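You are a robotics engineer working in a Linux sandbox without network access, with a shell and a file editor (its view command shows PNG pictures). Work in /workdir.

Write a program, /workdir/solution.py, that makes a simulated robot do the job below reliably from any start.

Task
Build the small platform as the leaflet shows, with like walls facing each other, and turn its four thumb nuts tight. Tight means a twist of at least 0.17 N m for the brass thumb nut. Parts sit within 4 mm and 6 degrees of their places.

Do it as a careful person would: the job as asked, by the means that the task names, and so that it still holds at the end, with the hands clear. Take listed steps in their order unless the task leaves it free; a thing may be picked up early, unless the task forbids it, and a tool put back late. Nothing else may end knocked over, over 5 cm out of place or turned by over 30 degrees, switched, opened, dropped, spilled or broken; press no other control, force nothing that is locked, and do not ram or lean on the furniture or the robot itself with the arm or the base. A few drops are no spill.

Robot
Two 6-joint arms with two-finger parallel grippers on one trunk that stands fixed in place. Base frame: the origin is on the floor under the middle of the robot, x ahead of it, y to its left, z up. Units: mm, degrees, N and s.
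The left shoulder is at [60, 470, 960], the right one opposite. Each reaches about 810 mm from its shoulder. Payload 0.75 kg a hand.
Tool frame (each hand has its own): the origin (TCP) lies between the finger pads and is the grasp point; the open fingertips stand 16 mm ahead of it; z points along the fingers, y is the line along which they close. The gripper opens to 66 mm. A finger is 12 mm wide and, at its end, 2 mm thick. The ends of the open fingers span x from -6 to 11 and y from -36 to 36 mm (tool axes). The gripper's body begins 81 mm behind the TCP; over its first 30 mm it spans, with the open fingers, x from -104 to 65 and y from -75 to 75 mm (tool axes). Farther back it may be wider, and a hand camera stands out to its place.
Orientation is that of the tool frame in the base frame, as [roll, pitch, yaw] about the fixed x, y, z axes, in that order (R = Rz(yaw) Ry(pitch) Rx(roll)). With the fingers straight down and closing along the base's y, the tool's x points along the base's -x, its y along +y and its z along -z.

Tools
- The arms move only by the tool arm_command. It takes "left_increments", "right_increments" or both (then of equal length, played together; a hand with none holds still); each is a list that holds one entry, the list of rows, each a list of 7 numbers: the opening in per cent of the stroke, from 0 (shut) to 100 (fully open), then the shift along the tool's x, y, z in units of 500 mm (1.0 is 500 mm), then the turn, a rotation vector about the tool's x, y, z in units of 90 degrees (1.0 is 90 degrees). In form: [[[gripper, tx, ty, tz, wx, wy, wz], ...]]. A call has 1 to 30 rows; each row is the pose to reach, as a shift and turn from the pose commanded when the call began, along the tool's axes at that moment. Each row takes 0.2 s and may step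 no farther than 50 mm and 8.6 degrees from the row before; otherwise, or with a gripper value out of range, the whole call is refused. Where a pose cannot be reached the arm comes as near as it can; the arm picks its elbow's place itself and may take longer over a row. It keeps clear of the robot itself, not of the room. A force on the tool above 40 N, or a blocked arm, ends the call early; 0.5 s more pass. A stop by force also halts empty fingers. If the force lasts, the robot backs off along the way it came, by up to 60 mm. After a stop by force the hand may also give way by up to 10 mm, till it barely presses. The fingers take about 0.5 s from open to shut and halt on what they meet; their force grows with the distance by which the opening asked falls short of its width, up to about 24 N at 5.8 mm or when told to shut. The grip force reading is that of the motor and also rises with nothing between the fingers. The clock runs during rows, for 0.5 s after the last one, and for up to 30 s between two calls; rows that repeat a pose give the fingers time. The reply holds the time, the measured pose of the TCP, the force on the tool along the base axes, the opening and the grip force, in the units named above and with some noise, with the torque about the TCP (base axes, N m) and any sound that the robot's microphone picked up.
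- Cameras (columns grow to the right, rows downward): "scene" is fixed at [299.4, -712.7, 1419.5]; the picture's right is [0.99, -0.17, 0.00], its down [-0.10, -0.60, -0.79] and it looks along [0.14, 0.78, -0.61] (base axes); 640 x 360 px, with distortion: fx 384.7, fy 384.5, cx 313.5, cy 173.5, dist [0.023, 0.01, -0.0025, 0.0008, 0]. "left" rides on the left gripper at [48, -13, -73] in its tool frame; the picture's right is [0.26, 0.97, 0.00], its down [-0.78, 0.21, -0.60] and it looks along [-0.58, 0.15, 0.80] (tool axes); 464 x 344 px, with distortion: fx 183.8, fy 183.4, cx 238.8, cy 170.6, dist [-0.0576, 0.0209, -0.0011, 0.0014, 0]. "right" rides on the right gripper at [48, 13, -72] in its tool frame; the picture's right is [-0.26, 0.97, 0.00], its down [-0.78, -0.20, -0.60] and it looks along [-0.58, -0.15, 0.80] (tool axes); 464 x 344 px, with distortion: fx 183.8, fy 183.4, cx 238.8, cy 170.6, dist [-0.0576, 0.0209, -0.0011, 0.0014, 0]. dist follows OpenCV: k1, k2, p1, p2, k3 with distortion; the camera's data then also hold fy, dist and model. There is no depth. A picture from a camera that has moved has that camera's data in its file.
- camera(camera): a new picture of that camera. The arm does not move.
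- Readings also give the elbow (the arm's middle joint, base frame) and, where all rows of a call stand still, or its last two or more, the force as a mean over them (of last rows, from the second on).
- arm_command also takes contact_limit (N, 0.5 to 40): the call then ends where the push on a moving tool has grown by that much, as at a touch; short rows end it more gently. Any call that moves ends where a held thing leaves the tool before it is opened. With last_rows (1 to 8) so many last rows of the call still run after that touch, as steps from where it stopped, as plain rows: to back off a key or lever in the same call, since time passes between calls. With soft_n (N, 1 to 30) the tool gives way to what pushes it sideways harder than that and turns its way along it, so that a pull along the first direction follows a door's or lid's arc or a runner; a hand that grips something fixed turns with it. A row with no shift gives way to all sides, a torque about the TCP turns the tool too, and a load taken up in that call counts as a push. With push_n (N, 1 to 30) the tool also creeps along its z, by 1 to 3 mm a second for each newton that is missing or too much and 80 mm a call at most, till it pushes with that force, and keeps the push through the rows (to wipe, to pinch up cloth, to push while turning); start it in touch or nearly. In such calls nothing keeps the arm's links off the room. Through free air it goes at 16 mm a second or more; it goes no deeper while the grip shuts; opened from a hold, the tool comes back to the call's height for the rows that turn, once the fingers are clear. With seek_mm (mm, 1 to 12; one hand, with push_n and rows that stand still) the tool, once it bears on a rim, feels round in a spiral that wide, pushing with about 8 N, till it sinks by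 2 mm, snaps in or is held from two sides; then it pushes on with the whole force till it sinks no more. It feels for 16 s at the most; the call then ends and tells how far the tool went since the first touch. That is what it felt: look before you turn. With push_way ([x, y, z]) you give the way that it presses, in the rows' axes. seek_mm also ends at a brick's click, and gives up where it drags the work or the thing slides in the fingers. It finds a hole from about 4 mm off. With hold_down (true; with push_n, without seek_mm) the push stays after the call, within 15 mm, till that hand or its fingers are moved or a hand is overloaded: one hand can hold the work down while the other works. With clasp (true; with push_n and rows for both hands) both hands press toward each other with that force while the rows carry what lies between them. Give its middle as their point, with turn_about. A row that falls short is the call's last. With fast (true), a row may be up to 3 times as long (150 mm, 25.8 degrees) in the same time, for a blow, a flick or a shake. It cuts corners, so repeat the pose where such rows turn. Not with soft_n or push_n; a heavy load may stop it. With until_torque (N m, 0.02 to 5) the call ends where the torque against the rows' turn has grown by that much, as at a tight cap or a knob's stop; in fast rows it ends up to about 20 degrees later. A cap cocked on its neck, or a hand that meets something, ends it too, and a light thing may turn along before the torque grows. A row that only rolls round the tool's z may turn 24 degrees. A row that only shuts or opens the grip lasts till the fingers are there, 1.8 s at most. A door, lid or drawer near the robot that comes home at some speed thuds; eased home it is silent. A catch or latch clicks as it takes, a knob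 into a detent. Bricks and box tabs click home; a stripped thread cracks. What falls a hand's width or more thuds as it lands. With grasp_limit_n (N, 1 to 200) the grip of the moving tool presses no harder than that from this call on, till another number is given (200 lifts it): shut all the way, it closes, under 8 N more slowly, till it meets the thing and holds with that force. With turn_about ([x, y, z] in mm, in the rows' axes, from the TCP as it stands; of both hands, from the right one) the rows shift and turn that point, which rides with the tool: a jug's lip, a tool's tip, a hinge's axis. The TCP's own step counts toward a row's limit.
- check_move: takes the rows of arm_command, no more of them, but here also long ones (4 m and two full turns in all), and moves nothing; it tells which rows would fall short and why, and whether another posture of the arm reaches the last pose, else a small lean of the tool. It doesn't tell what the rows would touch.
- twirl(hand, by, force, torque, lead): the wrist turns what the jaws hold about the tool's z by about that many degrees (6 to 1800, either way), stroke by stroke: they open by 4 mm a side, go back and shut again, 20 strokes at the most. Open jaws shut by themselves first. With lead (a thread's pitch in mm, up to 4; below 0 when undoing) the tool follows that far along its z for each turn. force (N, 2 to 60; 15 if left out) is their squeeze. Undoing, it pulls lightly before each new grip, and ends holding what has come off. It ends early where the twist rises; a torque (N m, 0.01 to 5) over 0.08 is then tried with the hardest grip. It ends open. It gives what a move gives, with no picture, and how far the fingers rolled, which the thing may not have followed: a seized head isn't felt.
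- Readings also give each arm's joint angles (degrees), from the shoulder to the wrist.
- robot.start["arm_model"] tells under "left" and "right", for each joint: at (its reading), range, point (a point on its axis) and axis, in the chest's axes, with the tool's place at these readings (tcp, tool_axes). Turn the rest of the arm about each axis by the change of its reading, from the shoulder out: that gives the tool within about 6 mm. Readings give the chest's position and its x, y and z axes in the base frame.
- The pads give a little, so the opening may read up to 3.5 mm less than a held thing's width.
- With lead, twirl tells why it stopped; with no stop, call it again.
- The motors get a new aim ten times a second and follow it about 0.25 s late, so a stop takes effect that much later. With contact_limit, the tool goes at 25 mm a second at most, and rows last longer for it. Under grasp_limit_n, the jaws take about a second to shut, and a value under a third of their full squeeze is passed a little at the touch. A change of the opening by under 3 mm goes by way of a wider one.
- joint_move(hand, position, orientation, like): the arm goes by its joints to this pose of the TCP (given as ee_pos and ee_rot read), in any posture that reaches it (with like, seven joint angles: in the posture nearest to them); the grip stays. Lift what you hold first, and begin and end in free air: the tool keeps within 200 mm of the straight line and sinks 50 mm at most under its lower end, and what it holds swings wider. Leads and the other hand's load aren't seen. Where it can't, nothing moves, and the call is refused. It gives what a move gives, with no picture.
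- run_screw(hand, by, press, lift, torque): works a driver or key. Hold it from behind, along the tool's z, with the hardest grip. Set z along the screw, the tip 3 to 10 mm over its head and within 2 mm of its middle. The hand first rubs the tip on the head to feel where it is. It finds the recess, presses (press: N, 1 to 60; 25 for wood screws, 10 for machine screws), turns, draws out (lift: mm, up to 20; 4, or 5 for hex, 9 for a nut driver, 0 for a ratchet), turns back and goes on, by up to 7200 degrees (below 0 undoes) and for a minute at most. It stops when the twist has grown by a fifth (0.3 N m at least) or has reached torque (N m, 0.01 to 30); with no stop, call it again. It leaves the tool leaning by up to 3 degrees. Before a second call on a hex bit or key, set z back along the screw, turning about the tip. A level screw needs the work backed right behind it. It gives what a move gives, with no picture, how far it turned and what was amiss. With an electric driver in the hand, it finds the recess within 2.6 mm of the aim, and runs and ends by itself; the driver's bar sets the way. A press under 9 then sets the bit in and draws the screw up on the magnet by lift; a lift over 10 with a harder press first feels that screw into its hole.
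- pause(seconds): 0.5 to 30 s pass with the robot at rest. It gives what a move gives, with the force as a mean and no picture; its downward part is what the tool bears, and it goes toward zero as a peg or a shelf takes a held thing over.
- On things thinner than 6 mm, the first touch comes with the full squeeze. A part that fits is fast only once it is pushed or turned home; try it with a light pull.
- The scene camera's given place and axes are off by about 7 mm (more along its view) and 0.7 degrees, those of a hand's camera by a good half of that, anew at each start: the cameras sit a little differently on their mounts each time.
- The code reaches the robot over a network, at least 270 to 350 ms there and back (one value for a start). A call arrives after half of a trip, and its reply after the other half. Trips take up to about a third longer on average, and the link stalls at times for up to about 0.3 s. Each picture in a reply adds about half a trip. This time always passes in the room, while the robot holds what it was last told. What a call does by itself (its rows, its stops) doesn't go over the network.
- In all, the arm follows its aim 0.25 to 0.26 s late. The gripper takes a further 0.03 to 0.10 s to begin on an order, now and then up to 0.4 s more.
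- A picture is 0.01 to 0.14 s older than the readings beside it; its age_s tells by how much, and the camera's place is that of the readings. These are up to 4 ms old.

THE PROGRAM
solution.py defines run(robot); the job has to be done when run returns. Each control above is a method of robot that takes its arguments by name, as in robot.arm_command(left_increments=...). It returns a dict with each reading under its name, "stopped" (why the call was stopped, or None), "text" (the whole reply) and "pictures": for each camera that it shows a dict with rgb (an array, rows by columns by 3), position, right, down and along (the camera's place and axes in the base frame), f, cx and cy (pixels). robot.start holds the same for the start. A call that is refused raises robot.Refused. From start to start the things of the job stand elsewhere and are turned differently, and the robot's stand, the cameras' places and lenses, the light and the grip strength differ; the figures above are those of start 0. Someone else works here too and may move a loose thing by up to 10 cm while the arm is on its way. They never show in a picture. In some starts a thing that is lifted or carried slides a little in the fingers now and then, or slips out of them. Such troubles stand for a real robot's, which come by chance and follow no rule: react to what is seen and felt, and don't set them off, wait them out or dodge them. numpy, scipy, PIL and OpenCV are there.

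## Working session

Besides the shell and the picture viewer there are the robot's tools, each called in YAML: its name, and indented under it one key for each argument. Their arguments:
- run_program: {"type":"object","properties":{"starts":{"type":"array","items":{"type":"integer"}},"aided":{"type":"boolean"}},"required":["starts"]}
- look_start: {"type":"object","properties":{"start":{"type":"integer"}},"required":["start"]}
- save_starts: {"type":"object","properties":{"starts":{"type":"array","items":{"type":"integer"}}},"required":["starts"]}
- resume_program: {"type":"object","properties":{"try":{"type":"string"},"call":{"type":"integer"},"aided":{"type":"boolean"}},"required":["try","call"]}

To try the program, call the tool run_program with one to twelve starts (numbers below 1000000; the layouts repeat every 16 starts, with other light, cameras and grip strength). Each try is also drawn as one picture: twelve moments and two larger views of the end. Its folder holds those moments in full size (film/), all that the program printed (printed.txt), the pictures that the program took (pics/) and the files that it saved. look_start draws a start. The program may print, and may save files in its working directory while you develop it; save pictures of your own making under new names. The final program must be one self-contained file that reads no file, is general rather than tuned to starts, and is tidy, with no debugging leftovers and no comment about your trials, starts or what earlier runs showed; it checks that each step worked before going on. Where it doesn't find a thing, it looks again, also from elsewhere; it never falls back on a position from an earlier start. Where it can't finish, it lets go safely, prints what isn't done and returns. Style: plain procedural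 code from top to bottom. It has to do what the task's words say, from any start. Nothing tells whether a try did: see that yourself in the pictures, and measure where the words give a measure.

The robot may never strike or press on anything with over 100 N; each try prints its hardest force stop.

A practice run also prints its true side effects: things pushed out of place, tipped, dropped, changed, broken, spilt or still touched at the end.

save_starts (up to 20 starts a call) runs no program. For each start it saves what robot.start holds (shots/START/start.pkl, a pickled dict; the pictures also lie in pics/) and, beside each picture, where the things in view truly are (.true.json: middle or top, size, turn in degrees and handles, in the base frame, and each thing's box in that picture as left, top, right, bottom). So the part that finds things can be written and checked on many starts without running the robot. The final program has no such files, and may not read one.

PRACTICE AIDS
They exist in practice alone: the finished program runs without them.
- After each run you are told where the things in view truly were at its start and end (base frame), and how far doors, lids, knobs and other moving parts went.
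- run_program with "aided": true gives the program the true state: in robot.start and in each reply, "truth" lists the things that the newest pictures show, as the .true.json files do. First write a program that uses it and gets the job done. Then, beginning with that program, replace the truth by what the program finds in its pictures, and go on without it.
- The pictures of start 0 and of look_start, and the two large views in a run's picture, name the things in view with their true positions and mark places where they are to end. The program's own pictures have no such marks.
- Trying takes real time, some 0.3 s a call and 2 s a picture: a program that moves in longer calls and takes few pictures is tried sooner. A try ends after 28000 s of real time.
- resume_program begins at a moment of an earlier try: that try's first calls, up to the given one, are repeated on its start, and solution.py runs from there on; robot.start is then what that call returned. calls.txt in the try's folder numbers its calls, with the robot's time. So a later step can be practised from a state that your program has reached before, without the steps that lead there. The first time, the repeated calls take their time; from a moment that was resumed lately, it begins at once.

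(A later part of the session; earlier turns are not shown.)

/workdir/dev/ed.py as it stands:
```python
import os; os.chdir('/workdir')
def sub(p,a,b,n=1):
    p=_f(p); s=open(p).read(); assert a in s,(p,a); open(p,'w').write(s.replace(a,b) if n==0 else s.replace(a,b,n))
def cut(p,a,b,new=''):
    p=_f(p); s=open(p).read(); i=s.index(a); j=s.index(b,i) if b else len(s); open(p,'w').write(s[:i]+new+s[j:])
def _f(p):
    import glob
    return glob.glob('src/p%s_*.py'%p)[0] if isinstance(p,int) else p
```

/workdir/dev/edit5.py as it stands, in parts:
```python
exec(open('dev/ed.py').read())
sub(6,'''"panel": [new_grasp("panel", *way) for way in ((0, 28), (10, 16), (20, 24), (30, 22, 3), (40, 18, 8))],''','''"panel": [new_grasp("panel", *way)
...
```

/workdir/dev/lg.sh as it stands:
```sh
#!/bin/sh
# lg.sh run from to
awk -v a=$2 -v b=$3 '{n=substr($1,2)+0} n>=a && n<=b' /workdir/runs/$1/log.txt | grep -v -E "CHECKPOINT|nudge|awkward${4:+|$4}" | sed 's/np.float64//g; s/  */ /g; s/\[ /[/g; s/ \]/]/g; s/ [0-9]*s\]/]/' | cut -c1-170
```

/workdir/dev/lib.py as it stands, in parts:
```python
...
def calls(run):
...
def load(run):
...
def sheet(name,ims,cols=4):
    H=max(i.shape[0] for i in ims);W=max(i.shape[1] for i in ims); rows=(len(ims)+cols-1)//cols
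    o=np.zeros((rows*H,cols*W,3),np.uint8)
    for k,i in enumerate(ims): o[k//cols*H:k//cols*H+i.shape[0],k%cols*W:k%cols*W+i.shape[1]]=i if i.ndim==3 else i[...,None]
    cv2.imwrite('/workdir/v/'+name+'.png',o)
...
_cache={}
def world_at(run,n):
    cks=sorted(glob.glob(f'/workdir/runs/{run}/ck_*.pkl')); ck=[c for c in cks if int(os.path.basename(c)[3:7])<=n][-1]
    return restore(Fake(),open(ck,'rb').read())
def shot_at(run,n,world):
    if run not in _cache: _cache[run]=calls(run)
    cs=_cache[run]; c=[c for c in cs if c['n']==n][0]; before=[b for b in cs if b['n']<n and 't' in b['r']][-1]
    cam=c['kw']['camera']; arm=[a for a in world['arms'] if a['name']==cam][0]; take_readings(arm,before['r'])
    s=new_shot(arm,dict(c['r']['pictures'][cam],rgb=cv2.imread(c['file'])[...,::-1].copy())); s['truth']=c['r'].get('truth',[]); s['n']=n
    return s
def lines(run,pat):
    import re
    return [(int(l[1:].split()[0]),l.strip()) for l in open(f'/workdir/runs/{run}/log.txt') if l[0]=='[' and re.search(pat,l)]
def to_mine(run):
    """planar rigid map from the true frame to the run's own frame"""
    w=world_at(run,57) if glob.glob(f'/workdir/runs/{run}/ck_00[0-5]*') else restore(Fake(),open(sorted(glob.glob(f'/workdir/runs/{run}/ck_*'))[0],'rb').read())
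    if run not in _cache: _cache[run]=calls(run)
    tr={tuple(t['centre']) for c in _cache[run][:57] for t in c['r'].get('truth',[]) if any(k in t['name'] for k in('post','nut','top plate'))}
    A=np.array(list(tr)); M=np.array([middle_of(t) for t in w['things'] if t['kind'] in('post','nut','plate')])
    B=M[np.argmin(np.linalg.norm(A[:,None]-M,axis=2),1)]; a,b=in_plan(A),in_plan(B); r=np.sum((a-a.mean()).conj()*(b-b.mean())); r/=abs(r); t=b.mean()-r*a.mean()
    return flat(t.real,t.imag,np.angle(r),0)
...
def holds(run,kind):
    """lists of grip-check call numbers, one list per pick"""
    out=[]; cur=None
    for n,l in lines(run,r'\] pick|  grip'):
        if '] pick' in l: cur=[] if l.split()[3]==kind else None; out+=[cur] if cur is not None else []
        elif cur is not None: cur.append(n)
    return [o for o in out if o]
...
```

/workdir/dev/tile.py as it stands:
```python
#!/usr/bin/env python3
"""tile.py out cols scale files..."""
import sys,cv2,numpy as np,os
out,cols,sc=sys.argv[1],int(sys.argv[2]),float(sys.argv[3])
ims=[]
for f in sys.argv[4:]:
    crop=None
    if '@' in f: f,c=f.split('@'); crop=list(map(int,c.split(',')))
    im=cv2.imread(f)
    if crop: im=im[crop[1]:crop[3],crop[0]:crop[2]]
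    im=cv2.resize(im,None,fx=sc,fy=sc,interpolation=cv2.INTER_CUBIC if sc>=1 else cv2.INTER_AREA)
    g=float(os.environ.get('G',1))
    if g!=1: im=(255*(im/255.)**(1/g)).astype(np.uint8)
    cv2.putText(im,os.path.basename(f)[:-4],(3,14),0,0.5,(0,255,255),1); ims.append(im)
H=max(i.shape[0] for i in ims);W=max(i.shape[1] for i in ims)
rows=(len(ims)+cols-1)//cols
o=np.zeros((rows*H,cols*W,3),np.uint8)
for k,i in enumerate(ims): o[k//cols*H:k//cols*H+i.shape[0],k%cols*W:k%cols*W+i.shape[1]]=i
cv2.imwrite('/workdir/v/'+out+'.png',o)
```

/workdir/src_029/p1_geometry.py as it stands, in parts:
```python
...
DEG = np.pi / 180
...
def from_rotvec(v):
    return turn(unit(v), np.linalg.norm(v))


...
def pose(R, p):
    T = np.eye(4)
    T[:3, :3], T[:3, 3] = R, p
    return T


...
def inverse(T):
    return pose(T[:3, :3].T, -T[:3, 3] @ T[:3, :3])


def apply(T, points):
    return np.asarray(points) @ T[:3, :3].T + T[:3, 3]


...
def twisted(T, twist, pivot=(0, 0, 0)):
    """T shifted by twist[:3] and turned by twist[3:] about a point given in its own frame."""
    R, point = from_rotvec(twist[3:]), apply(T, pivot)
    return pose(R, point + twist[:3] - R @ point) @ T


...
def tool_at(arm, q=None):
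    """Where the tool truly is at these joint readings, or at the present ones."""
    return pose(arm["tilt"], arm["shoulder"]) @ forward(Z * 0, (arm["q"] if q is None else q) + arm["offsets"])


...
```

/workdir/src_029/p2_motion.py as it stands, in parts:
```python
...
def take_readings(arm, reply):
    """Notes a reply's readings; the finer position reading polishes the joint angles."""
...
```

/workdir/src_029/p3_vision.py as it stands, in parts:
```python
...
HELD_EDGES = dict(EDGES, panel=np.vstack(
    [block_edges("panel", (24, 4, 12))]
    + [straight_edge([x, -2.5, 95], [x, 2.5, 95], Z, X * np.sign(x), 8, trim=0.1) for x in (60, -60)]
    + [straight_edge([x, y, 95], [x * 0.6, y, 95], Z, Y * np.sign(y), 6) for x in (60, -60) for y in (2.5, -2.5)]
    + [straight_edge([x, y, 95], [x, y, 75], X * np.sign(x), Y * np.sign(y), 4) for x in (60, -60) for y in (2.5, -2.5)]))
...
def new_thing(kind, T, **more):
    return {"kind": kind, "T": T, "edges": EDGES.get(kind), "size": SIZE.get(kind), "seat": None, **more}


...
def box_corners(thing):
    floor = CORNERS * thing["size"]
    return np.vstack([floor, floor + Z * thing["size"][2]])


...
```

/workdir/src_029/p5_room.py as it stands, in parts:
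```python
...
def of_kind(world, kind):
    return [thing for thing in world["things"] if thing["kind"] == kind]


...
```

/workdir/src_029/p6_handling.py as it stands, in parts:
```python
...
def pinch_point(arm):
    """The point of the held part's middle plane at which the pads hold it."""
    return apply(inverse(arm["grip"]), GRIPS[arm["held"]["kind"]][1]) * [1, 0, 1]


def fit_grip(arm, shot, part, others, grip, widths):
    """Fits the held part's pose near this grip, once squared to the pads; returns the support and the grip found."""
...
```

View /workdir/runs/029_start34/film.png

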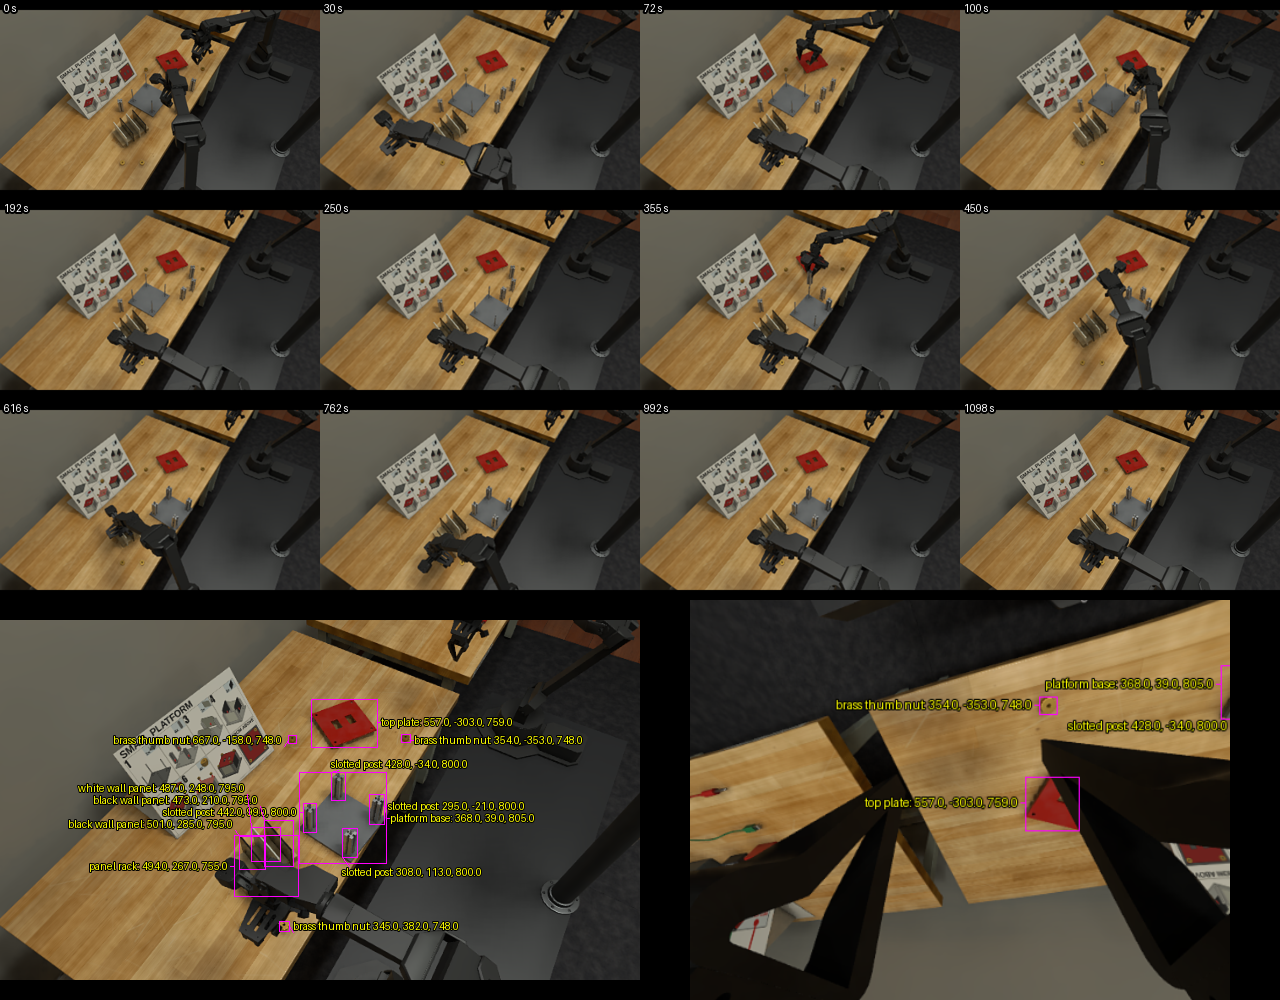

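```bash
cd /workdir && dev/lg.sh 029_start34 260 337 "hint|STOPPED|TEXT"; for a in "39 502 511" "40 530 541" "46 158 168" "46 574 583" "47 570 579"; do set -- $a; echo == $1; dev/lg.sh 029_start$1 $2 $3 "hint|STOPPED|TEXT|locate|inspect|plan"; done; ls runs/029_start34 | grep -E "snap_0(26|27|3[0-3])"
```

```text
[260] locate left 3 0.8 [369.2 38.2 740.] rv[0. 0. 84.2] moved [0.1 -0.3 0.] rv[0. 0. -0.] T(1.2 -0.8 0.0 y-96 t0)
[260] inspect post 0.81 [-0.1 -0.01 0.62] T(0.8 -0.8 0.6 y-96 t0)
[260] plan panel [(2.4), (4.7)]
[263] pick panel left 10 [516. 320.8 748.] rv[0. 0. -20.9] 0.82 [-1. 0.2 0.] rv[0. 0. 0.5] T(0.1 -1.6 0.5 y-20 t0)
[267] shut 3.9 [-0.41 0.59 -0.21]
[268] lifted [-1.28 -0.48 32.83]
[269] grip 0.82 0.82 [0.6 1.2 -0.7] rv[0.8 -0.4 0.1] gap 3.9 T(1.0 -1.1 -0.1 y-20 t0)
[271] TROUBLE in seat the left arm was stopped: stopped in row 8 (left hand): the held thing left the tool; the commanded pose is now the measured one
[271] TROUBLE the left arm was stopped: stopped in row 8 (left hand): the held thing left the tool; the commanded pose is now the measured one
[280] locate left 3 0.8 [369.1 37.9 740.] rv[0. 0. 84.1] moved [-0.3 -0. 0.] rv[0. 0. -0.1] T(1.1 -1.1 0.0 y-96 t0)
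[305] inspect panel 0.29 [-1.19 0.11 19.44] T(-98.1 -104.8 25.9 y-20 t0)
[305] again panel 0.29 [522.8 325.2 748.] rv[0. 0. -14.5] T(21.8 40.2 0.5 y-20 t0)
[305] again panel 0.82 [502. 283.6 748.] rv[0. 0. 159.4] T(1.0 -1.4 0.5 y-20 t0)
[305] again panel 0.88 [487.7 246.2 748.] rv[0. 0. 159.6] T(0.7 -1.8 0.5 y-20 t0)
[305] again panel 0.88 [474.2 208.8 748.] rv[0. 0. 159.8] T(1.2 -1.2 0.5 y-20 t0)
[305] again plate 0.91 [556.8 -304.6 756.] rv[0. 0. 147.9] T(-0.2 -1.6 0.0 y-122 t0)
[305] again nut 0.89 [666.8 -159.2 740.] rv[0. 0. 16.8] T(-0.2 -1.2 0.0 y-138 t0)
[305] again nut 0.84 [353.4 -354.5 740.] rv[0. 0. 8.4] T(-0.6 -1.5 0.0 y-8 t0)
[305] again nut 0.36 [430.9 431.3 740.] rv[0. 0. -8.4] T(0.9 -2.7 0.0 y-143 t0)
[305] again nut 0.87 [345.4 380.6 740.] rv[0. 0. -16.9] T(0.4 -1.4 0.0 y100 t0)
[333] examined 6 0 T(1.3 -1.6 0.0 y-143 t0)
[333] plan panel [(2.4), (4.7)]
[336] pick panel left 10 [515.1 321.3 748.] rv[0. 0. -20.5] 0.4 [-1. -6.7 0.] rv[0. 0. -4.7] T(10.8 30.4 0.5 y-20 t0)
[336] TROUBLE the panel is not where it was
== 39
[505] pick nut left 0 [411. 312.5 740.] rv[0. 0. -8.5] 0.91 [0.5 0.3 0.] rv[0. 0. 0.] T(2.5 -1.2 0.0 y96 t0)
[508] shut 0.1 [-0.24 0.1 1.46]
[509] lifted [-0.11 0.04 33.93]
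[510] TROUBLE the nut is not in the fingers
== 40
[534] pick nut right 12 [490.5 -299.6 740.] rv[0. 0. 21.5] 0.83 [-0. -0.1 0.] rv[0. 0. 0.] T(-4.5 0.3 0.0 y2 t0)
[538] shut 22.4 [0.19 -0.81 1.73]
[540] TROUBLE the right arm was stopped: stopped in row 7 (right hand): the held thing left the tool; the commanded pose is now the measured one
== 46
[160] pick post right 0 [308.6 -241.6 740.] rv[0. 0. 43.1] 0.84 [-0.1 0.1 0.] rv[0. 0. 0.1] T(1.4 4.4 0.0 y-137 t0)
[164] shut 24.6 [-1.2 -1.69 0.71]
[165] lifted [-1.1 -0.56 34.09]
[166] grip 0.87 0.87 [-2.2 -0.3 0.2] rv[-0.1 0.6 -0.1] gap 24.6 T(0.5 3.3 -1.4 y-137 t0)
[168] TROUBLE in seat the right arm was stopped: stopped in row 9 (right hand): the held thing left the tool; the commanded pose is now the measured one
[168] TROUBLE the right arm was stopped: stopped in row 9 (right hand): the held thing left the tool; the commanded pose is now the measured one
== 46
[580] shut 0.0 [-0.52 -0.29 0.33]
[581] lifted [2.07 -0.3 33.91]
[582] TROUBLE the nut is not in the fingers
== 47
[572] pick nut right 12 [403.4 -134.3 740.] rv[0. 0. 51.5] 0.89 [0.2 -1.5 0.] rv[0. 0. 0.] T(-2.4 1.9 0.0 y-45 t0)
[576] shut 0.0 [-0.06 0.21 0.83]
[577] lifted [-2.69 -1.28 31.75]
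[578] TROUBLE the nut is not in the fingers
snap_0263_043.jpg
snap_0269_044.jpg
snap_0305_045.jpg
snap_0305_046.jpg
snap_0305_047.jpg
snap_0305_048.jpg
snap_0305_049.jpg
snap_0305_050.jpg
snap_0305_051.jpg
snap_0305_052.jpg
snap_0305_053.jpg
snap_0305_054.jpg
snap_0305_055.jpg
snap_0305_056.jpg
snap_0305_057.jpg
snap_0305_058.jpg
snap_0305_059.jpg
snap_0333_060.jpg
snap_0333_061.jpg
snap_0333_062.jpg
snap_0336_063.jpg
```

```bash
cd /workdir && cat > dev/h9.py <<'E'
# events: where the thing was before and after, and the hand's motion at the slip
exec(open('/workdir/dev/lib.py').read())
def ev(run,n,key,name):
    cs=calls(run)
    print('==',run,n)
    for c in cs[n-4:n+2]:
        r=c['r']; rows=c['kw'].get(name+'_increments',[[]])[0]
        if 't' in r: print(c['n'],c['name'],len(rows),r['t'],r[name+'_ee_pos'],r[name+'_finger_gap'],(r['stopped'] or '')[:18])
    seen=[]
    for c in cs[n-12:n+45]:
        for t in c['r'].get('truth',[]) if c['name']=='camera' else []:
            v=(*t['centre'],t['yaw'],t['tilt'])
            if key in t['name'] and v not in seen: seen.append(v); print('   ',c['n'],v)
if __name__=='__main__':
    ev('029_start34',270,'white','left'); ev('029_start40',539,'nut','right'); ev('029_start46',167,'post','right')
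E
python3 dev/h9.py; G=0.7 python3 dev/tile.py t 3 0.55 runs/029_start34/snap_0{269_044,305_048,305_049,305_053,333_062,336_063}.jpg
```

```text
== 029_start34 270
267 arm_command 2 616.3 [500.8, 326.1, 826.5] 3.9 
268 arm_command 7 618.6 [500.5, 325.7, 859.6] 3.9 
270 arm_command 15 621.5 [498.7, 316.0, 976.9] 0.1 stopped in row 8 (
271 joint_move 0 622.6 [499.3, 317.6, 977.1] 0.1 
272 arm_command 2 623.8 [499.2, 317.3, 977.2] 13.9 
    260 (515.0, 323.0, 795.0, -20.0, 0)
    260 (487.0, 248.0, 795.0, -20.0, 0)
    269 (514.0, 322.0, 828.0, -20.0, 0)
    276 (440.0, 352.0, 793.0, -20.0, 6)
== 029_start40 539
536 arm_command 12 1188.6 [493.3, -299.2, 763.7] 43.9 
537 arm_command 2 1189.9 [495.4, -298.6, 763.2] 43.9 
538 arm_command 2 1191.1 [495.3, -299.6, 763.1] 22.4 
539 arm_command 7 1193.9 [495.1, -299.1, 796.5] 0.0 stopped in row 7 (
540 joint_move 0 1195.0 [494.7, -299.2, 796.5] 0.0 stopped (right han
541 arm_command 2 1196.2 [495.3, -299.6, 796.5] 13.8 
    528 (653.0, 240.0, 748.0, -78.0, 0)
    528 (317.0, 88.0, 870.0, -133.0, 0)
    528 (316.0, -47.0, 870.0, 41.0, 0)
    528 (495.0, -300.0, 748.0, 2.0, 0)
    545 (490.0, -296.0, 748.0, 11.0, 0)
    582 (490.0, -298.0, 779.0, 11.0, 0)
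== 029_start46 167
164 arm_command 2 404.8 [309.8, -242.8, 822.2] 24.6 
165 arm_command 7 407.2 [311.1, -242.5, 855.4] 24.6 
167 arm_command 15 410.7 [321.6, -218.8, 984.4] 0.0 stopped in row 9 (
168 joint_move 0 411.9 [320.7, -220.5, 984.0] 0.0 
169 arm_command 2 413.1 [320.9, -220.8, 984.4] 13.9 
    156 (273.0, -132.0, 790.0, -12.0, 0)
    156 (563.0, -37.0, 790.0, 25.0, 0)
    156 (414.0, 99.0, 800.0, -5.0, 0)
    156 (307.0, -246.0, 790.0, -137.0, 0)
    166 (307.0, -245.0, 825.0, -137.0, 0)
    173 (305.0, -246.0, 790.0, -137.0, 0)
    211 (304.0, -247.0, 824.0, -138.0, 1)
```

View /workdir/v/t.png

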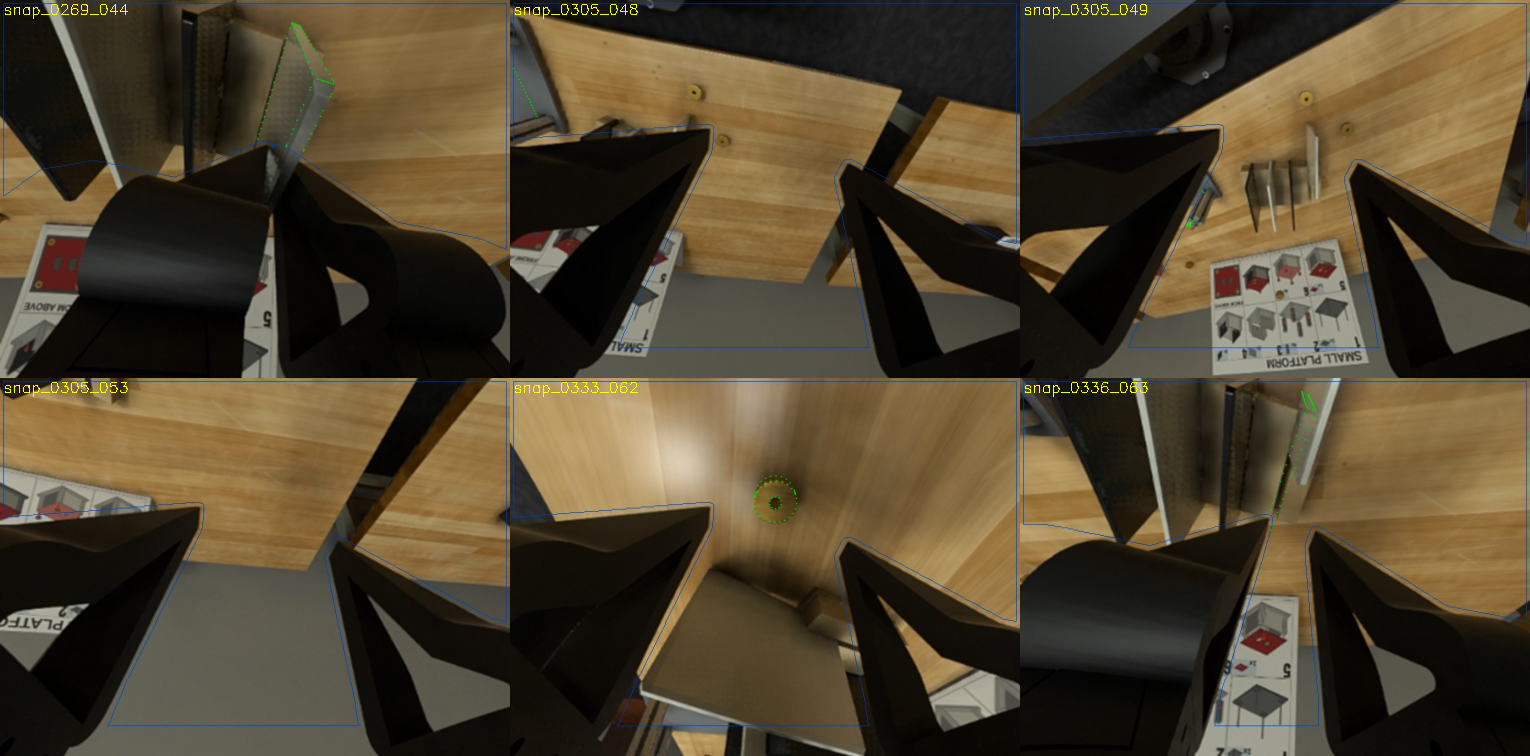

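```bash
cd /workdir && dev/lg.sh 029_start47 366 440 "hint|STOPPED|TEXT|again"; dev/lg.sh 029_start48 0 240 "hint|grip|down|shut|lifted|base" | cut -c1-130; grep "TROUBLE" runs/029_start48/log.txt
```

```text
[367] shut 4.1 [0.6 -0.85 1.52]
[368] lifted [-1.84 0.75 30.94]
[369] grip 0.7 0.74 [-7.3 0.2 -27.3] rv[1.6 7.5 -0.2] gap 4.1 T(2.4 1.7 -27.8 y-11 t1)
[372] grip 0.36 0.62 0.67 [27.7 -3.4 -4.9] rv[-1.9 -18.4 -0.6] gap 4.1 T(-8.6 -21.8 -34.1 y-93 t7)
[372] base 283 0.71 [0.2 0.2 0.] rv[0. 0. 0.1]
[375] grip 0.79 0.79 [0.6 -1.1 -1.1] rv[-0.8 0.1 0.1] gap 4.1 T(-6.2 -11.5 -40.5 y-92 t10)
[375] base 447 0.62 [-0.6 -0.8 0.] rv[0. 0. -0.2]
[375] TROUBLE in seat the panel cannot be brought over its place
[378] grip 0.78 0.84 [-3.2 -0.3 1.] rv[-0.1 2.8 0.2] gap 4.1 T(-7.1 -10.3 -39.5 y-92 t11)
[378] base 434 0.63 [-0.5 0.4 0.] rv[0. 0. -0.]
[378] TROUBLE in seat the panel cannot be brought over its place
[383] locate right 2 0.84 [383.1 19.8 740.] rv[0. 0. 86.9] moved [1.3 0.2 0.] rv[0. 0. 0.1] T(-3.9 2.8 0.0 y-3 t0)
[387] grip 0.77 0.83 [13. -0.4 4.9] rv[0. -6.7 -0.7] gap 4.1 T(-7.1 -19.8 -33.9 y-93 t8)
[387] base 439 0.59 [-1.1 -0.1 0.] rv[0. 0. -0.1]
[390] grip 0.67 0.75 [5.5 1.3 -5.5] rv[0.4 -1.2 -0.] gap 4.1 T(-5.8 -21.5 -42.4 y-92 t15)
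[390] base 400 0.64 [-1. -1.5 0.] rv[0. 0. -0.2]
[390] TROUBLE in seat the panel cannot be brought over its place
[390] TROUBLE the panel cannot be brought over its place
[392] grip 0.69 0.72 0.72 [2.5 0.3 -0.6] rv[0.1 -0.7 -0.2] gap 4.1 T(17.3 -1.3 -44.0 y-10 t16)
[397] down 6 [0.81 -0.43 8.37] [0.9 -0.8 -0.2]
[398] down -3 [-1.94 -0.26 -2.9] [-2.6 0.9 0.3]
[399] grip 0.78 0.78 [0.8 -0.5 -1.1] rv[-0.2 0.9 0.2] gap 4.1 T(17.6 -2.6 -45.5 y-10 t17)
[402] put [562. 265.2 748.] rv[0. 0. -11.] stands 0.89 [-12.3 -0. 0.] rv[0. 0. -0.3]
[411] locate left 3 0.78 [383.1 19.6 740.] rv[0. 0. 86.9] moved [1.9 1.6 0.] rv[0. 0. 0.2] T(-3.9 2.6 0.0 y-3 t0)
[436] inspect panel 0.43 [-0.63 -2.71 17.83] T(66.9 63.2 18.3 y-3 t0)
[436] plan panel [(4.5)]
[440] pick panel left 10 [544.2 269. 748.] rv[0. 0. -11.2] 0.79 [-0.3 0.1 0.] rv[0. 0. 0.1] T(-5.1 3.2 0.5 y-12 t0)
[59] calibrated 0.8419733871403458
[59] panels [(19.833333333333336), (21.333333333333332), (66.0), (74.33333333333333)]
[59] pull plan 33.7 [[583.0, 200.0], [483.0, 140.0], [336.0, 134.0]] [431. 122.4 740.] rv[0. 0. 128.1]
[62] pick post left 20 [461. -1.4 740.] rv[0. 0. -15.] 0.78 [0.5 -0.2 0.] rv[0. 0. 0.7] T(-2.6 0.3 0.0 y-15 t0)
[78] put [390. 300. 740.] rv[0. 0. -27.6] stands 0.84 [0. 0.2 0.] rv[0. 0. 0.4]
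[78] pull plan 32.1 [[583.0, 200.0], [472.0, 136.0], [336.0, 133.0]] [430.8 121.4 740.] rv[0. 0. 128.]
[82] pick post right 0 [381.5 -179.6 740.] rv[0. 0. 1.6] 0.86 [0.7 0.3 0.] rv[0. 0. 0.9] T(-1.8 0.8 0.0 y93 t0)
[98] put [370. -20. 740.] rv[0. 0. 32.1] stands 0.87 [-0.2 0.3 0.] rv[0. 0. 0.]
[98] pull plan 32.7 [[541.0, 72.0], [380.0, 61.0], [340.0, -44.0]] [412.8 17.1 740.] rv[0. 0. 84.9]
[101] pick post right 0 [369.7 -19.9 740.] rv[0. 0. 32.2] 0.88 [-0.8 -0.8 0.] rv[0. 0. -0.1] T(-2.6 -0.0 0.0 y122 t0)
[117] put [410. -220. 740.] rv[0. 0. 35.7] stands 0.79 [-1.2 0.6 0.] rv[0. 0. -0.1]
[117] pull plan 32.1 [[583.0, 200.0], [472.0, 136.0], [336.0, 133.0]] [430.8 121.4 740.] rv[0. 0. 128.]
[120] pick post right 0 [459.9 -138.7 740.] rv[0. 0. 54.2] 0.83 [-0.1 -0.1 0.] rv[0. 0. -0.7] T(-2.1 1.1 0.0 y53 t0)
[135] put [370. -20. 740.] rv[0. 0. 32.1] stands 0.87 [0.1 -0.6 0.] rv[0. 0. 0.]
[135] pull plan 32.7 [[541.0, 72.0], [378.0, 61.0], [339.0, -46.0]] [411.9 16. 740.] rv[0. 0. 85.5]
[138] pick post right 0 [370.4 -20.5 740.] rv[0. 0. 32.1] 0.88 [0.3 0.1 0.] rv[0. 0. -0.1] T(-2.4 0.8 0.0 y32 t0)
[154] put [410. -400. 740.] rv[0. 0. 11.6] stands 0.86 [-0.2 0.7 0.] rv[0. 0. 0.1]
[154] pull plan 32.0 [[541.0, 72.0], [383.0, 61.0], [337.0, -44.0]] [411.1 16.6 740.] rv[0. 0. 84.3]
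[158] pick nut left 0 [447.1 163.9 740.] rv[0. 0. -30.] 0.8 [-0. 0.2 0.] rv[0. 0. 0.] T(-3.8 1.1 0.0 y-175 t0)
[174] put [410. 500. 740.] rv[0. 0. 4.6] stands 0.72 [-2. 0.3 0.] rv[0. 0. 0.]
[174] pull plan 30.5 [[541.0, 72.0], [383.0, 61.0], [337.0, -44.0]] [411.1 16.6 740.] rv[0. 0. 84.3]
[177] pick nut left 0 [441.2 96.5 740.] rv[0. 0. -68.4] 0.86 [-0. -0. 0.] rv[0. 0. 0.] T(-3.8 0.5 0.0 y90 t0)
[195] put [390. 400. 740.] rv[0. 0. -42.3] stands 0.85 [-1.1 -1.2 0.] rv[0. 0. 0.]
[195] pull plan 29.0 [[541.0, 72.0], [383.0, 61.0], [337.0, -44.0]] [411.1 16.6 740.] rv[0. 0. 84.3]
[201] pull left 11 gap 5.2
[202] leg [13.12 5.89 1.48] 5.2 [6.9 -3.9 -0.4]
[203] leg [11.11 6.31 1.31] 5.2 [-1.9 8. -0.4]
[211] locate left 3 0.84 [412.2 33.2 740.] rv[0. 0. 92.3] moved [9.3 11. 0.] rv[0. 0. 8.] T(-2.8 0.2 0.0 y-178 t0)
[211] plan post [(1.5), (2.8), (7.0), (10.9)]
[215] pick post right 0 [409.7 -399.4 740.] rv[0. 0. 11.6] 0.85 [-0.2 -0. 0.] rv[0. 0. -0.2] T(-1.5 0.5 0.0 y12 t0)
[225] over [0.11 -0.64 3.95] [1.3 0.7 0.1]
[227] touch [-0.24 0.12 -4.34] [-1.8 -2.3 -1.]
[228] first -4.1
[230] second -14.9 [-0.5 -1.9 -0.8]
[299 678s] TROUBLE in seat something is in the right hand's way
[428 957s] TROUBLE in seat the panel does not go in
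[621 1377s] TROUBLE in seat the nut does not go in
```

```bash
cd /workdir && cat > dev/h10.py <<'E'
exec(open('/workdir/dev/lib.py').read())
run=sys.argv[1]; cs=calls(run); ims=[]
for n in map(int,sys.argv[2:]):
    im=cv2.imread(cs[n-1]['file']); ims.append(cv2.resize((255*(im/255.)**.6).astype(np.uint8),None,fx=2,fy=2,interpolation=cv2.INTER_CUBIC)[:450,200:800])
    ims.append(cv2.imread(sorted(glob.glob(f'/workdir/runs/{run}/snap_{n:04d}_*'))[0])[:450,200:800])
sheet('t',ims,2)
E
python3 dev/h10.py 029_start47 369 372; sed -n 60,120p dev/lib.py; dev/lg.sh 029_start48 284 300; grep nudge runs/029_start48/log.txt | awk '{n=substr($1,2)+0} n>288&&n<300'
```

```text
            p=np.c_[np.linspace(60,W-5,len(c)),H-8-(np.array(c)-lo)/(hi-lo)*(H-16)]; cv2.polylines(im,[p.astype(np.int32)],False,col,1,16)
        cv2.putText(im,'%.2f'%hi,(2,14),0,.45,(0,0,0)); cv2.putText(im,'%.2f'%lo,(2,H-5),0,.45,(0,0,0)); im[-1]=0; ims.append(im)
    sheet(name,ims,1)
_cache={}
def world_at(run,n):
    cks=sorted(glob.glob(f'/workdir/runs/{run}/ck_*.pkl')); ck=[c for c in cks if int(os.path.basename(c)[3:7])<=n][-1]
    return restore(Fake(),open(ck,'rb').read())
def shot_at(run,n,world):
    if run not in _cache: _cache[run]=calls(run)
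    cs=_cache[run]; c=[c for c in cs if c['n']==n][0]; before=[b for b in cs if b['n']<n and 't' in b['r']][-1]
    cam=c['kw']['camera']; arm=[a for a in world['arms'] if a['name']==cam][0]; take_readings(arm,before['r'])
    s=new_shot(arm,dict(c['r']['pictures'][cam],rgb=cv2.imread(c['file'])[...,::-1].copy())); s['truth']=c['r'].get('truth',[]); s['n']=n
    return s
def lines(run,pat):
    import re
    return [(int(l[1:].split()[0]),l.strip()) for l in open(f'/workdir/runs/{run}/log.txt') if l[0]=='[' and re.search(pat,l)]
def to_mine(run):
    """planar rigid map from the true frame to the run's own frame"""
    w=world_at(run,57) if glob.glob(f'/workdir/runs/{run}/ck_00[0-5]*') else restore(Fake(),open(sorted(glob.glob(f'/workdir/runs/{run}/ck_*'))[0],'rb').read())
    if run not in _cache: _cache[run]=calls(run)
    tr={tuple(t['centre']) for c in _cache[run][:57] for t in c['r'].get('truth',[]) if any(k in t['name'] for k in('post','nut','top plate'))}
    A=np.array(list(tr)); M=np.array([middle_of(t) for t in w['things'] if t['kind'] in('post','nut','plate')])
    B=M[np.argmin(np.linalg.norm(A[:,None]-M,axis=2),1)]; a,b=in_plan(A),in_plan(B); r=np.sum((a-a.mean()).conj()*(b-b.mean())); r/=abs(r); t=b.mean()-r*a.mean()
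    return flat(t.real,t.imag,np.angle(r),0)
KEY={'post':'post','panel':'wall','plate':'top plate','nut':'nut','base':'platform base'}
def holds(run,kind):
    """lists of grip-check call numbers, one list per pick"""
    out=[]; cur=None
    for n,l in lines(run,r'\] pick|  grip'):
        if '] pick' in l: cur=[] if l.split()[3]==kind else None; out+=[cur] if cur is not None else []
        elif cur is not None: cur.append(n)
    return [o for o in out if o]
def true_middle(s,kind,M,near):
    c=apply(M,[t['centre'] for t in s['truth'] if KEY[kind] in t['name']]); return c[np.argmin(np.linalg.norm(c-near,axis=1))]
[286] shut 24.6 [0.18 -1.24 -0.2]
[287] lifted [-2.39 -0.58 32.72]
[288] grip 0.89 [0.1 -0.2 0.6] rv[0.5 -0.1 -0.1] gap 24.6 T(-2.0 1.3 0.5 y126 t1)
[291] grip 0.9 [-0.2 0. -0.] rv[-0. 0.2 -0.2] gap 24.6 T(-3.0 1.2 0.5 y93 t0)
[291] base 83 0.8 [0.2 0.4 0.] rv[0. 0. 0.]
[299] TROUBLE in seat something is in the right hand's way
[294 671s]   nudge [-0.95 -0.49 -4.63]
[295 673s]   nudge [-0.62 -0.83 -6.14]
[296 674s]   nudge [-0.77 -1.22 -5.64]
[297 676s]   nudge [-0.6  -0.62 -6.65]
[298 677s]   nudge [-0.87 -1.18 -7.45]
```

View /workdir/v/t.png

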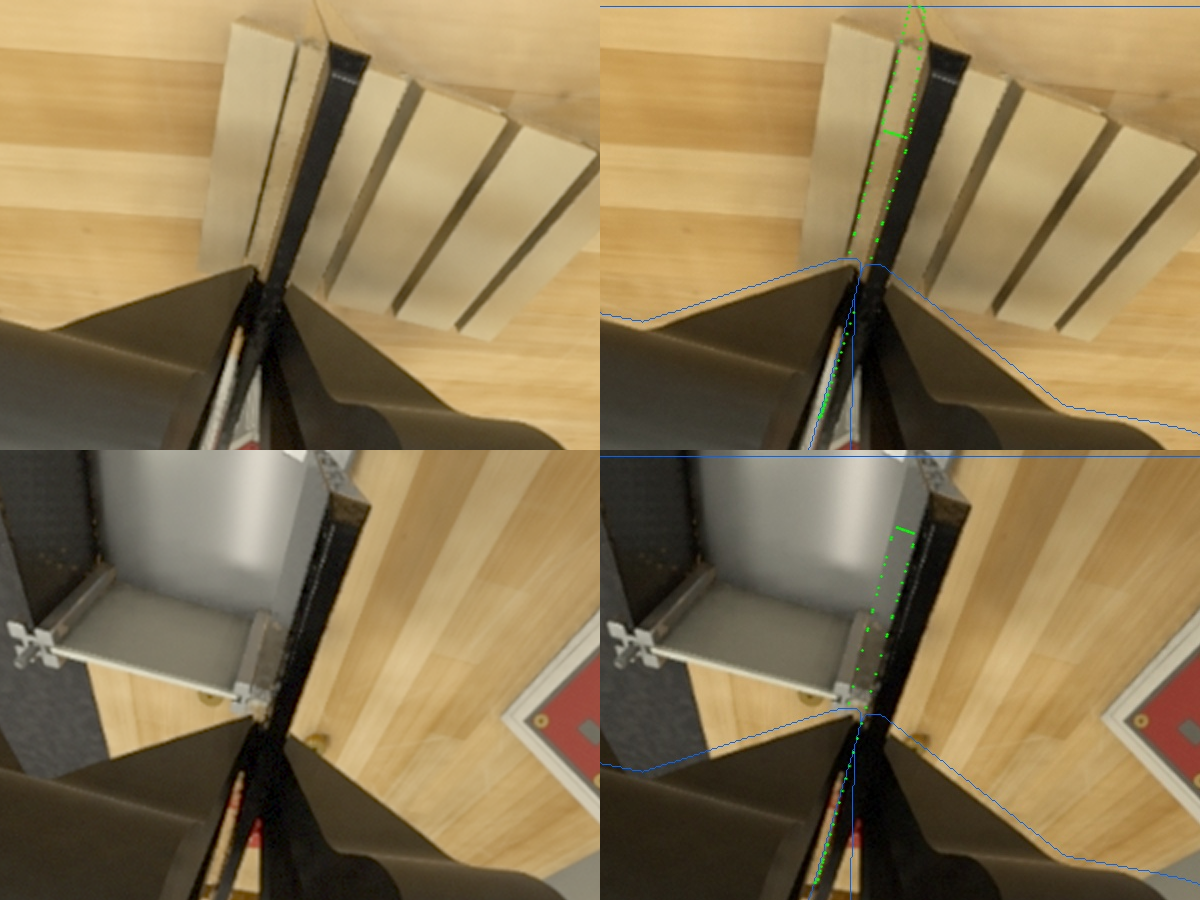

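```bash
cd /workdir; cat > dev/h11.py <<'E'
# dataset of holds: shots in the hand's frame with the grip as shut
exec(open('/workdir/dev/lib.py').read())
import re
def parseP(s):
    a,b=re.findall(r'\[([^\[\]]*)\]',s)[:2]; return pose(from_rotvec(np.array(b.split(),float)*DEG),np.array(a.split(),float))
out=[]
for d in sorted(glob.glob('/workdir/runs/02[89]_start*')):
    run=d.split('/')[-1]; cs=_cache[run]=calls(run); cur=None; M=to_mine(run)
    for n,l in lines(run,r'\] pick|  grip|  shut'):
        l=l.split('] ',1)[1]
        if l.startswith('pick'):
            kind,name=l.split()[1:3]; ps=re.findall(r'\[[^\[\]]*\] rv\[[^\[\]]*\]',l); T=parseP(ps[0])@parseP(ps[1]); w=world_at(run,n); arm=[a for a in w['arms'] if a['name']==name][0]
            part=min(of_kind(w,kind),key=lambda p:np.linalg.norm(p['T'][:2,3]-T[:2,3]))
        elif 'shut' in l:
            take_readings(arm,cs[n-1]['r']); cur=dict(run=run,kind=kind,colour=part.get('colour'),grip=inverse(tool_at(arm))@T,ns=[],M=M,n=n); out.append(cur)
        else: cur['ns'].append(n)
    del _cache[run]
pickle.dump([o for o in out if o['ns']],open('/workdir/dev/holds.pkl','wb')); print(len(out))
E
python3 dev/h11.py; cat > dev/h12.py <<'E'
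exec(open('/workdir/dev/lib.py').read())
H=[h for h in pickle.load(open('/workdir/dev/holds.pkl','rb')) if h['kind']==sys.argv[1] and len(h['ns'])>1][int(sys.argv[2])::int(sys.argv[3])]
for h in H:
    w=world_at(h['run'],h['n']); res=[]
    for n in h['ns'][:2]:
        s=shot_at(h['run'],n,w); arm=s['arm']; arm['held']=new_thing(h['kind'],None); arm['grip']=h['grip']; part=dict(arm['held'],edges=HELD_EDGES[h['kind']]); tool=tool_at(arm)
        sup,g0=fit_grip(arm,s,part,[],h['grip'],(3,2,1.2,.8))
        slips=[np.r_[X*a-tool[2,:3]*d,Y*an*DEG] for a in (-4,0,4) for d in range(-4,29,4) for an in range(-32,33,8)]
        rough=[fit_grip(arm,s,part,[],twisted(arm['grip'],sl,pinch_point(arm)),(4,2.5,1.2,.8)) for sl in slips]
        C=box_corners(part); far=lambda g:np.linalg.norm(apply(g,C)-apply(g0,C),axis=1).max()
        f=max([r for r in rough if far(r[1])>5],key=lambda r:r[0]); res.append('%.2f vs %.2f(%2d)'%(sup,f[0],far(f[1]))); arm['held']=None
    print(h['run'][-2:],h['n'],h['colour'],*res,flush=True)
E
(python3 dev/h12.py panel 0 2 > /tmp/a.txt 2>&1 & python3 dev/h12.py panel 1 2 > /tmp/b.txt 2>&1; wait); cat /tmp/a.txt /tmp/b.txt | sort -k3,3 -k1,1n | paste - -
```

```text
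                              ~~~~^^^^^^^^^^^^^^^^^^^^^^^^^^^^^^^	                              ~~~~^^^^^^^^^^^^^^^^^^^^^^^^^^^^^^^
FileNotFoundError: [Errno 2] No such file or directory: '/workdir/dev/holds.pkl'	FileNotFoundError: [Errno 2] No such file or directory: '/workdir/dev/holds.pkl'
    H=[h for h in pickle.load(open('/workdir/dev/holds.pkl','rb')) if h['kind']==sys.argv[1] and len(h['ns'])>1][int(sys.argv[2])::int(sys.argv[3])]	    H=[h for h in pickle.load(open('/workdir/dev/holds.pkl','rb')) if h['kind']==sys.argv[1] and len(h['ns'])>1][int(sys.argv[2])::int(sys.argv[3])]
  File "/workdir/dev/h12.py", line 2, in <module>	  File "/workdir/dev/h12.py", line 2, in <module>
Traceback (most recent call last):	Traceback (most recent call last):Traceback (most recent call last):
  File "/workdir/dev/h11.py", line 8, in <module>
    run=d.split('/')[-1]; cs=_cache[run]=calls(run); cur=None; M=to_mine(run)
                                                                 ~~~~~~~^^^^^
  File "<string>", line 78, in to_mine
  File "<string>", line 65, in world_at
IndexError: list index out of range
```

```bash
cd /workdir && python3 - <<'E'
exec(open('dev/ed.py').read())
sub('dev/lib.py',"world_at(run,57) if glob.glob(f'/workdir/runs/{run}/ck_00[0-5]*') else ","")
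E
python3 dev/h11.py && (timeout 500 python3 dev/h12.py panel 0 2 > /tmp/a.txt 2>&1 & timeout 500 python3 dev/h12.py panel 1 2 > /tmp/b.txt 2>&1; wait); cat /tmp/a.txt /tmp/b.txt | sort -k3,3 -k1,1n | paste - -
```

```text
219
32 407 black 0.96 vs 0.90( 7) 0.85 vs 0.86( 5)	32 441 black 0.94 vs 0.92( 5) 0.92 vs 0.90( 6)
33 318 black 0.86 vs 0.82(14) 0.82 vs 0.71(11)	33 350 black 0.89 vs 0.82(12) 0.74 vs 0.63( 6)
36 422 black 0.60 vs 0.90(11) 0.63 vs 0.81(13)	36 460 black 0.59 vs 0.88(10) 0.57 vs 0.85(11)
38 375 black 0.78 vs 0.77( 5) 0.79 vs 0.63(15)	38 416 black 0.83 vs 0.79( 5) 0.73 vs 0.64( 5)
39 371 black 0.94 vs 0.83(13) 0.92 vs 0.85( 6)	39 405 black 0.93 vs 0.90( 6) 0.95 vs 0.90( 6)
40 369 black 0.96 vs 0.92( 6) 0.92 vs 0.93( 5)	40 402 black 0.94 vs 0.90( 7) 0.90 vs 0.92( 8)
42 336 black 0.93 vs 0.87( 6) 0.79 vs 0.77( 8)	42 367 black 0.92 vs 0.87( 6) 0.90 vs 0.84( 8)
43 282 black 0.89 vs 0.89( 7) 0.88 vs 0.82( 7)	43 324 black 0.93 vs 0.92( 7) 0.89 vs 0.86( 5)
44 367 black 0.88 vs 0.89( 7) 0.86 vs 0.81( 5)	44 400 black 0.92 vs 0.90( 7) 0.91 vs 0.85( 6)
45 361 black 0.84 vs 0.77( 6) 0.74 vs 0.66( 7)	45 393 black 0.77 vs 0.83( 5) 0.73 vs 0.70(10)
46 386 black 0.94 vs 0.93( 5) 0.82 vs 0.77(58)	46 419 black 0.88 vs 0.87( 5) 0.82 vs 0.80( 8)
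47 331 black 0.90 vs 0.83( 5) 0.90 vs 0.85( 5)	47 367 black 0.70 vs 0.84( 7) 0.69 vs 0.83(11)
47 444 black 0.95 vs 0.86( 7) 0.93 vs 0.83( 8)	48 465 black 0.90 vs 0.84( 6) 0.80 vs 0.75( 6)
48 498 black 0.89 vs 0.87( 5) 0.78 vs 0.74( 7)	32 338 white 0.86 vs 0.78( 8) 0.82 vs 0.80( 5)
32 371 white 0.81 vs 0.78( 6) 0.71 vs 0.73(18)	33 251 white 0.73 vs 0.71( 5) 0.75 vs 0.75( 6)
33 283 white 0.79 vs 0.75( 5) 0.84 vs 0.70( 6)	36 355 white 0.81 vs 0.76( 7) 0.79 vs 0.76( 6)
36 389 white 0.74 vs 0.74( 5) 0.83 vs 0.83( 7)	38 291 white 0.81 vs 0.70( 7) 0.73 vs 0.59(28)
38 324 white 0.78 vs 0.63( 5) 0.80 vs 0.69( 6)	39 306 white 0.84 vs 0.83( 6) 0.79 vs 0.80( 6)
39 338 white 0.85 vs 0.84( 6) 0.82 vs 0.83( 7)	40 297 white 0.82 vs 0.77( 5) 0.80 vs 0.79( 7)
40 331 white 0.84 vs 0.87( 5) 0.87 vs 0.88( 5)	42 274 white 0.79 vs 0.73( 5) 0.83 vs 0.80( 6)
42 305 white 0.84 vs 0.75( 6) 0.74 vs 0.71( 5)	43 216 white 0.88 vs 0.87( 6) 0.74 vs 0.77( 6)
43 249 white 0.85 vs 0.84( 6) 0.81 vs 0.84( 6)	44 290 white 0.84 vs 0.82( 5) 0.77 vs 0.77( 7)
44 323 white 0.80 vs 0.78( 5) 0.88 vs 0.87( 6)	45 286 white 0.79 vs 0.76( 6) 0.73 vs 0.70( 7)
45 322 white 0.84 vs 0.78( 6) 0.79 vs 0.81( 5)	46 321 white 0.81 vs 0.78( 7) 0.82 vs 0.78( 7)
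46 353 white 0.82 vs 0.80( 7) 0.84 vs 0.84( 5)	47 263 white 0.88 vs 0.79( 8) 0.75 vs 0.68(24)
47 295 white 0.84 vs 0.74( 8) 0.77 vs 0.81( 5)	48 380 white 0.81 vs 0.80( 6) 0.81 vs 0.76( 6)
48 413 white 0.80 vs 0.81( 6) 0.83 vs 0.85( 7)	
```

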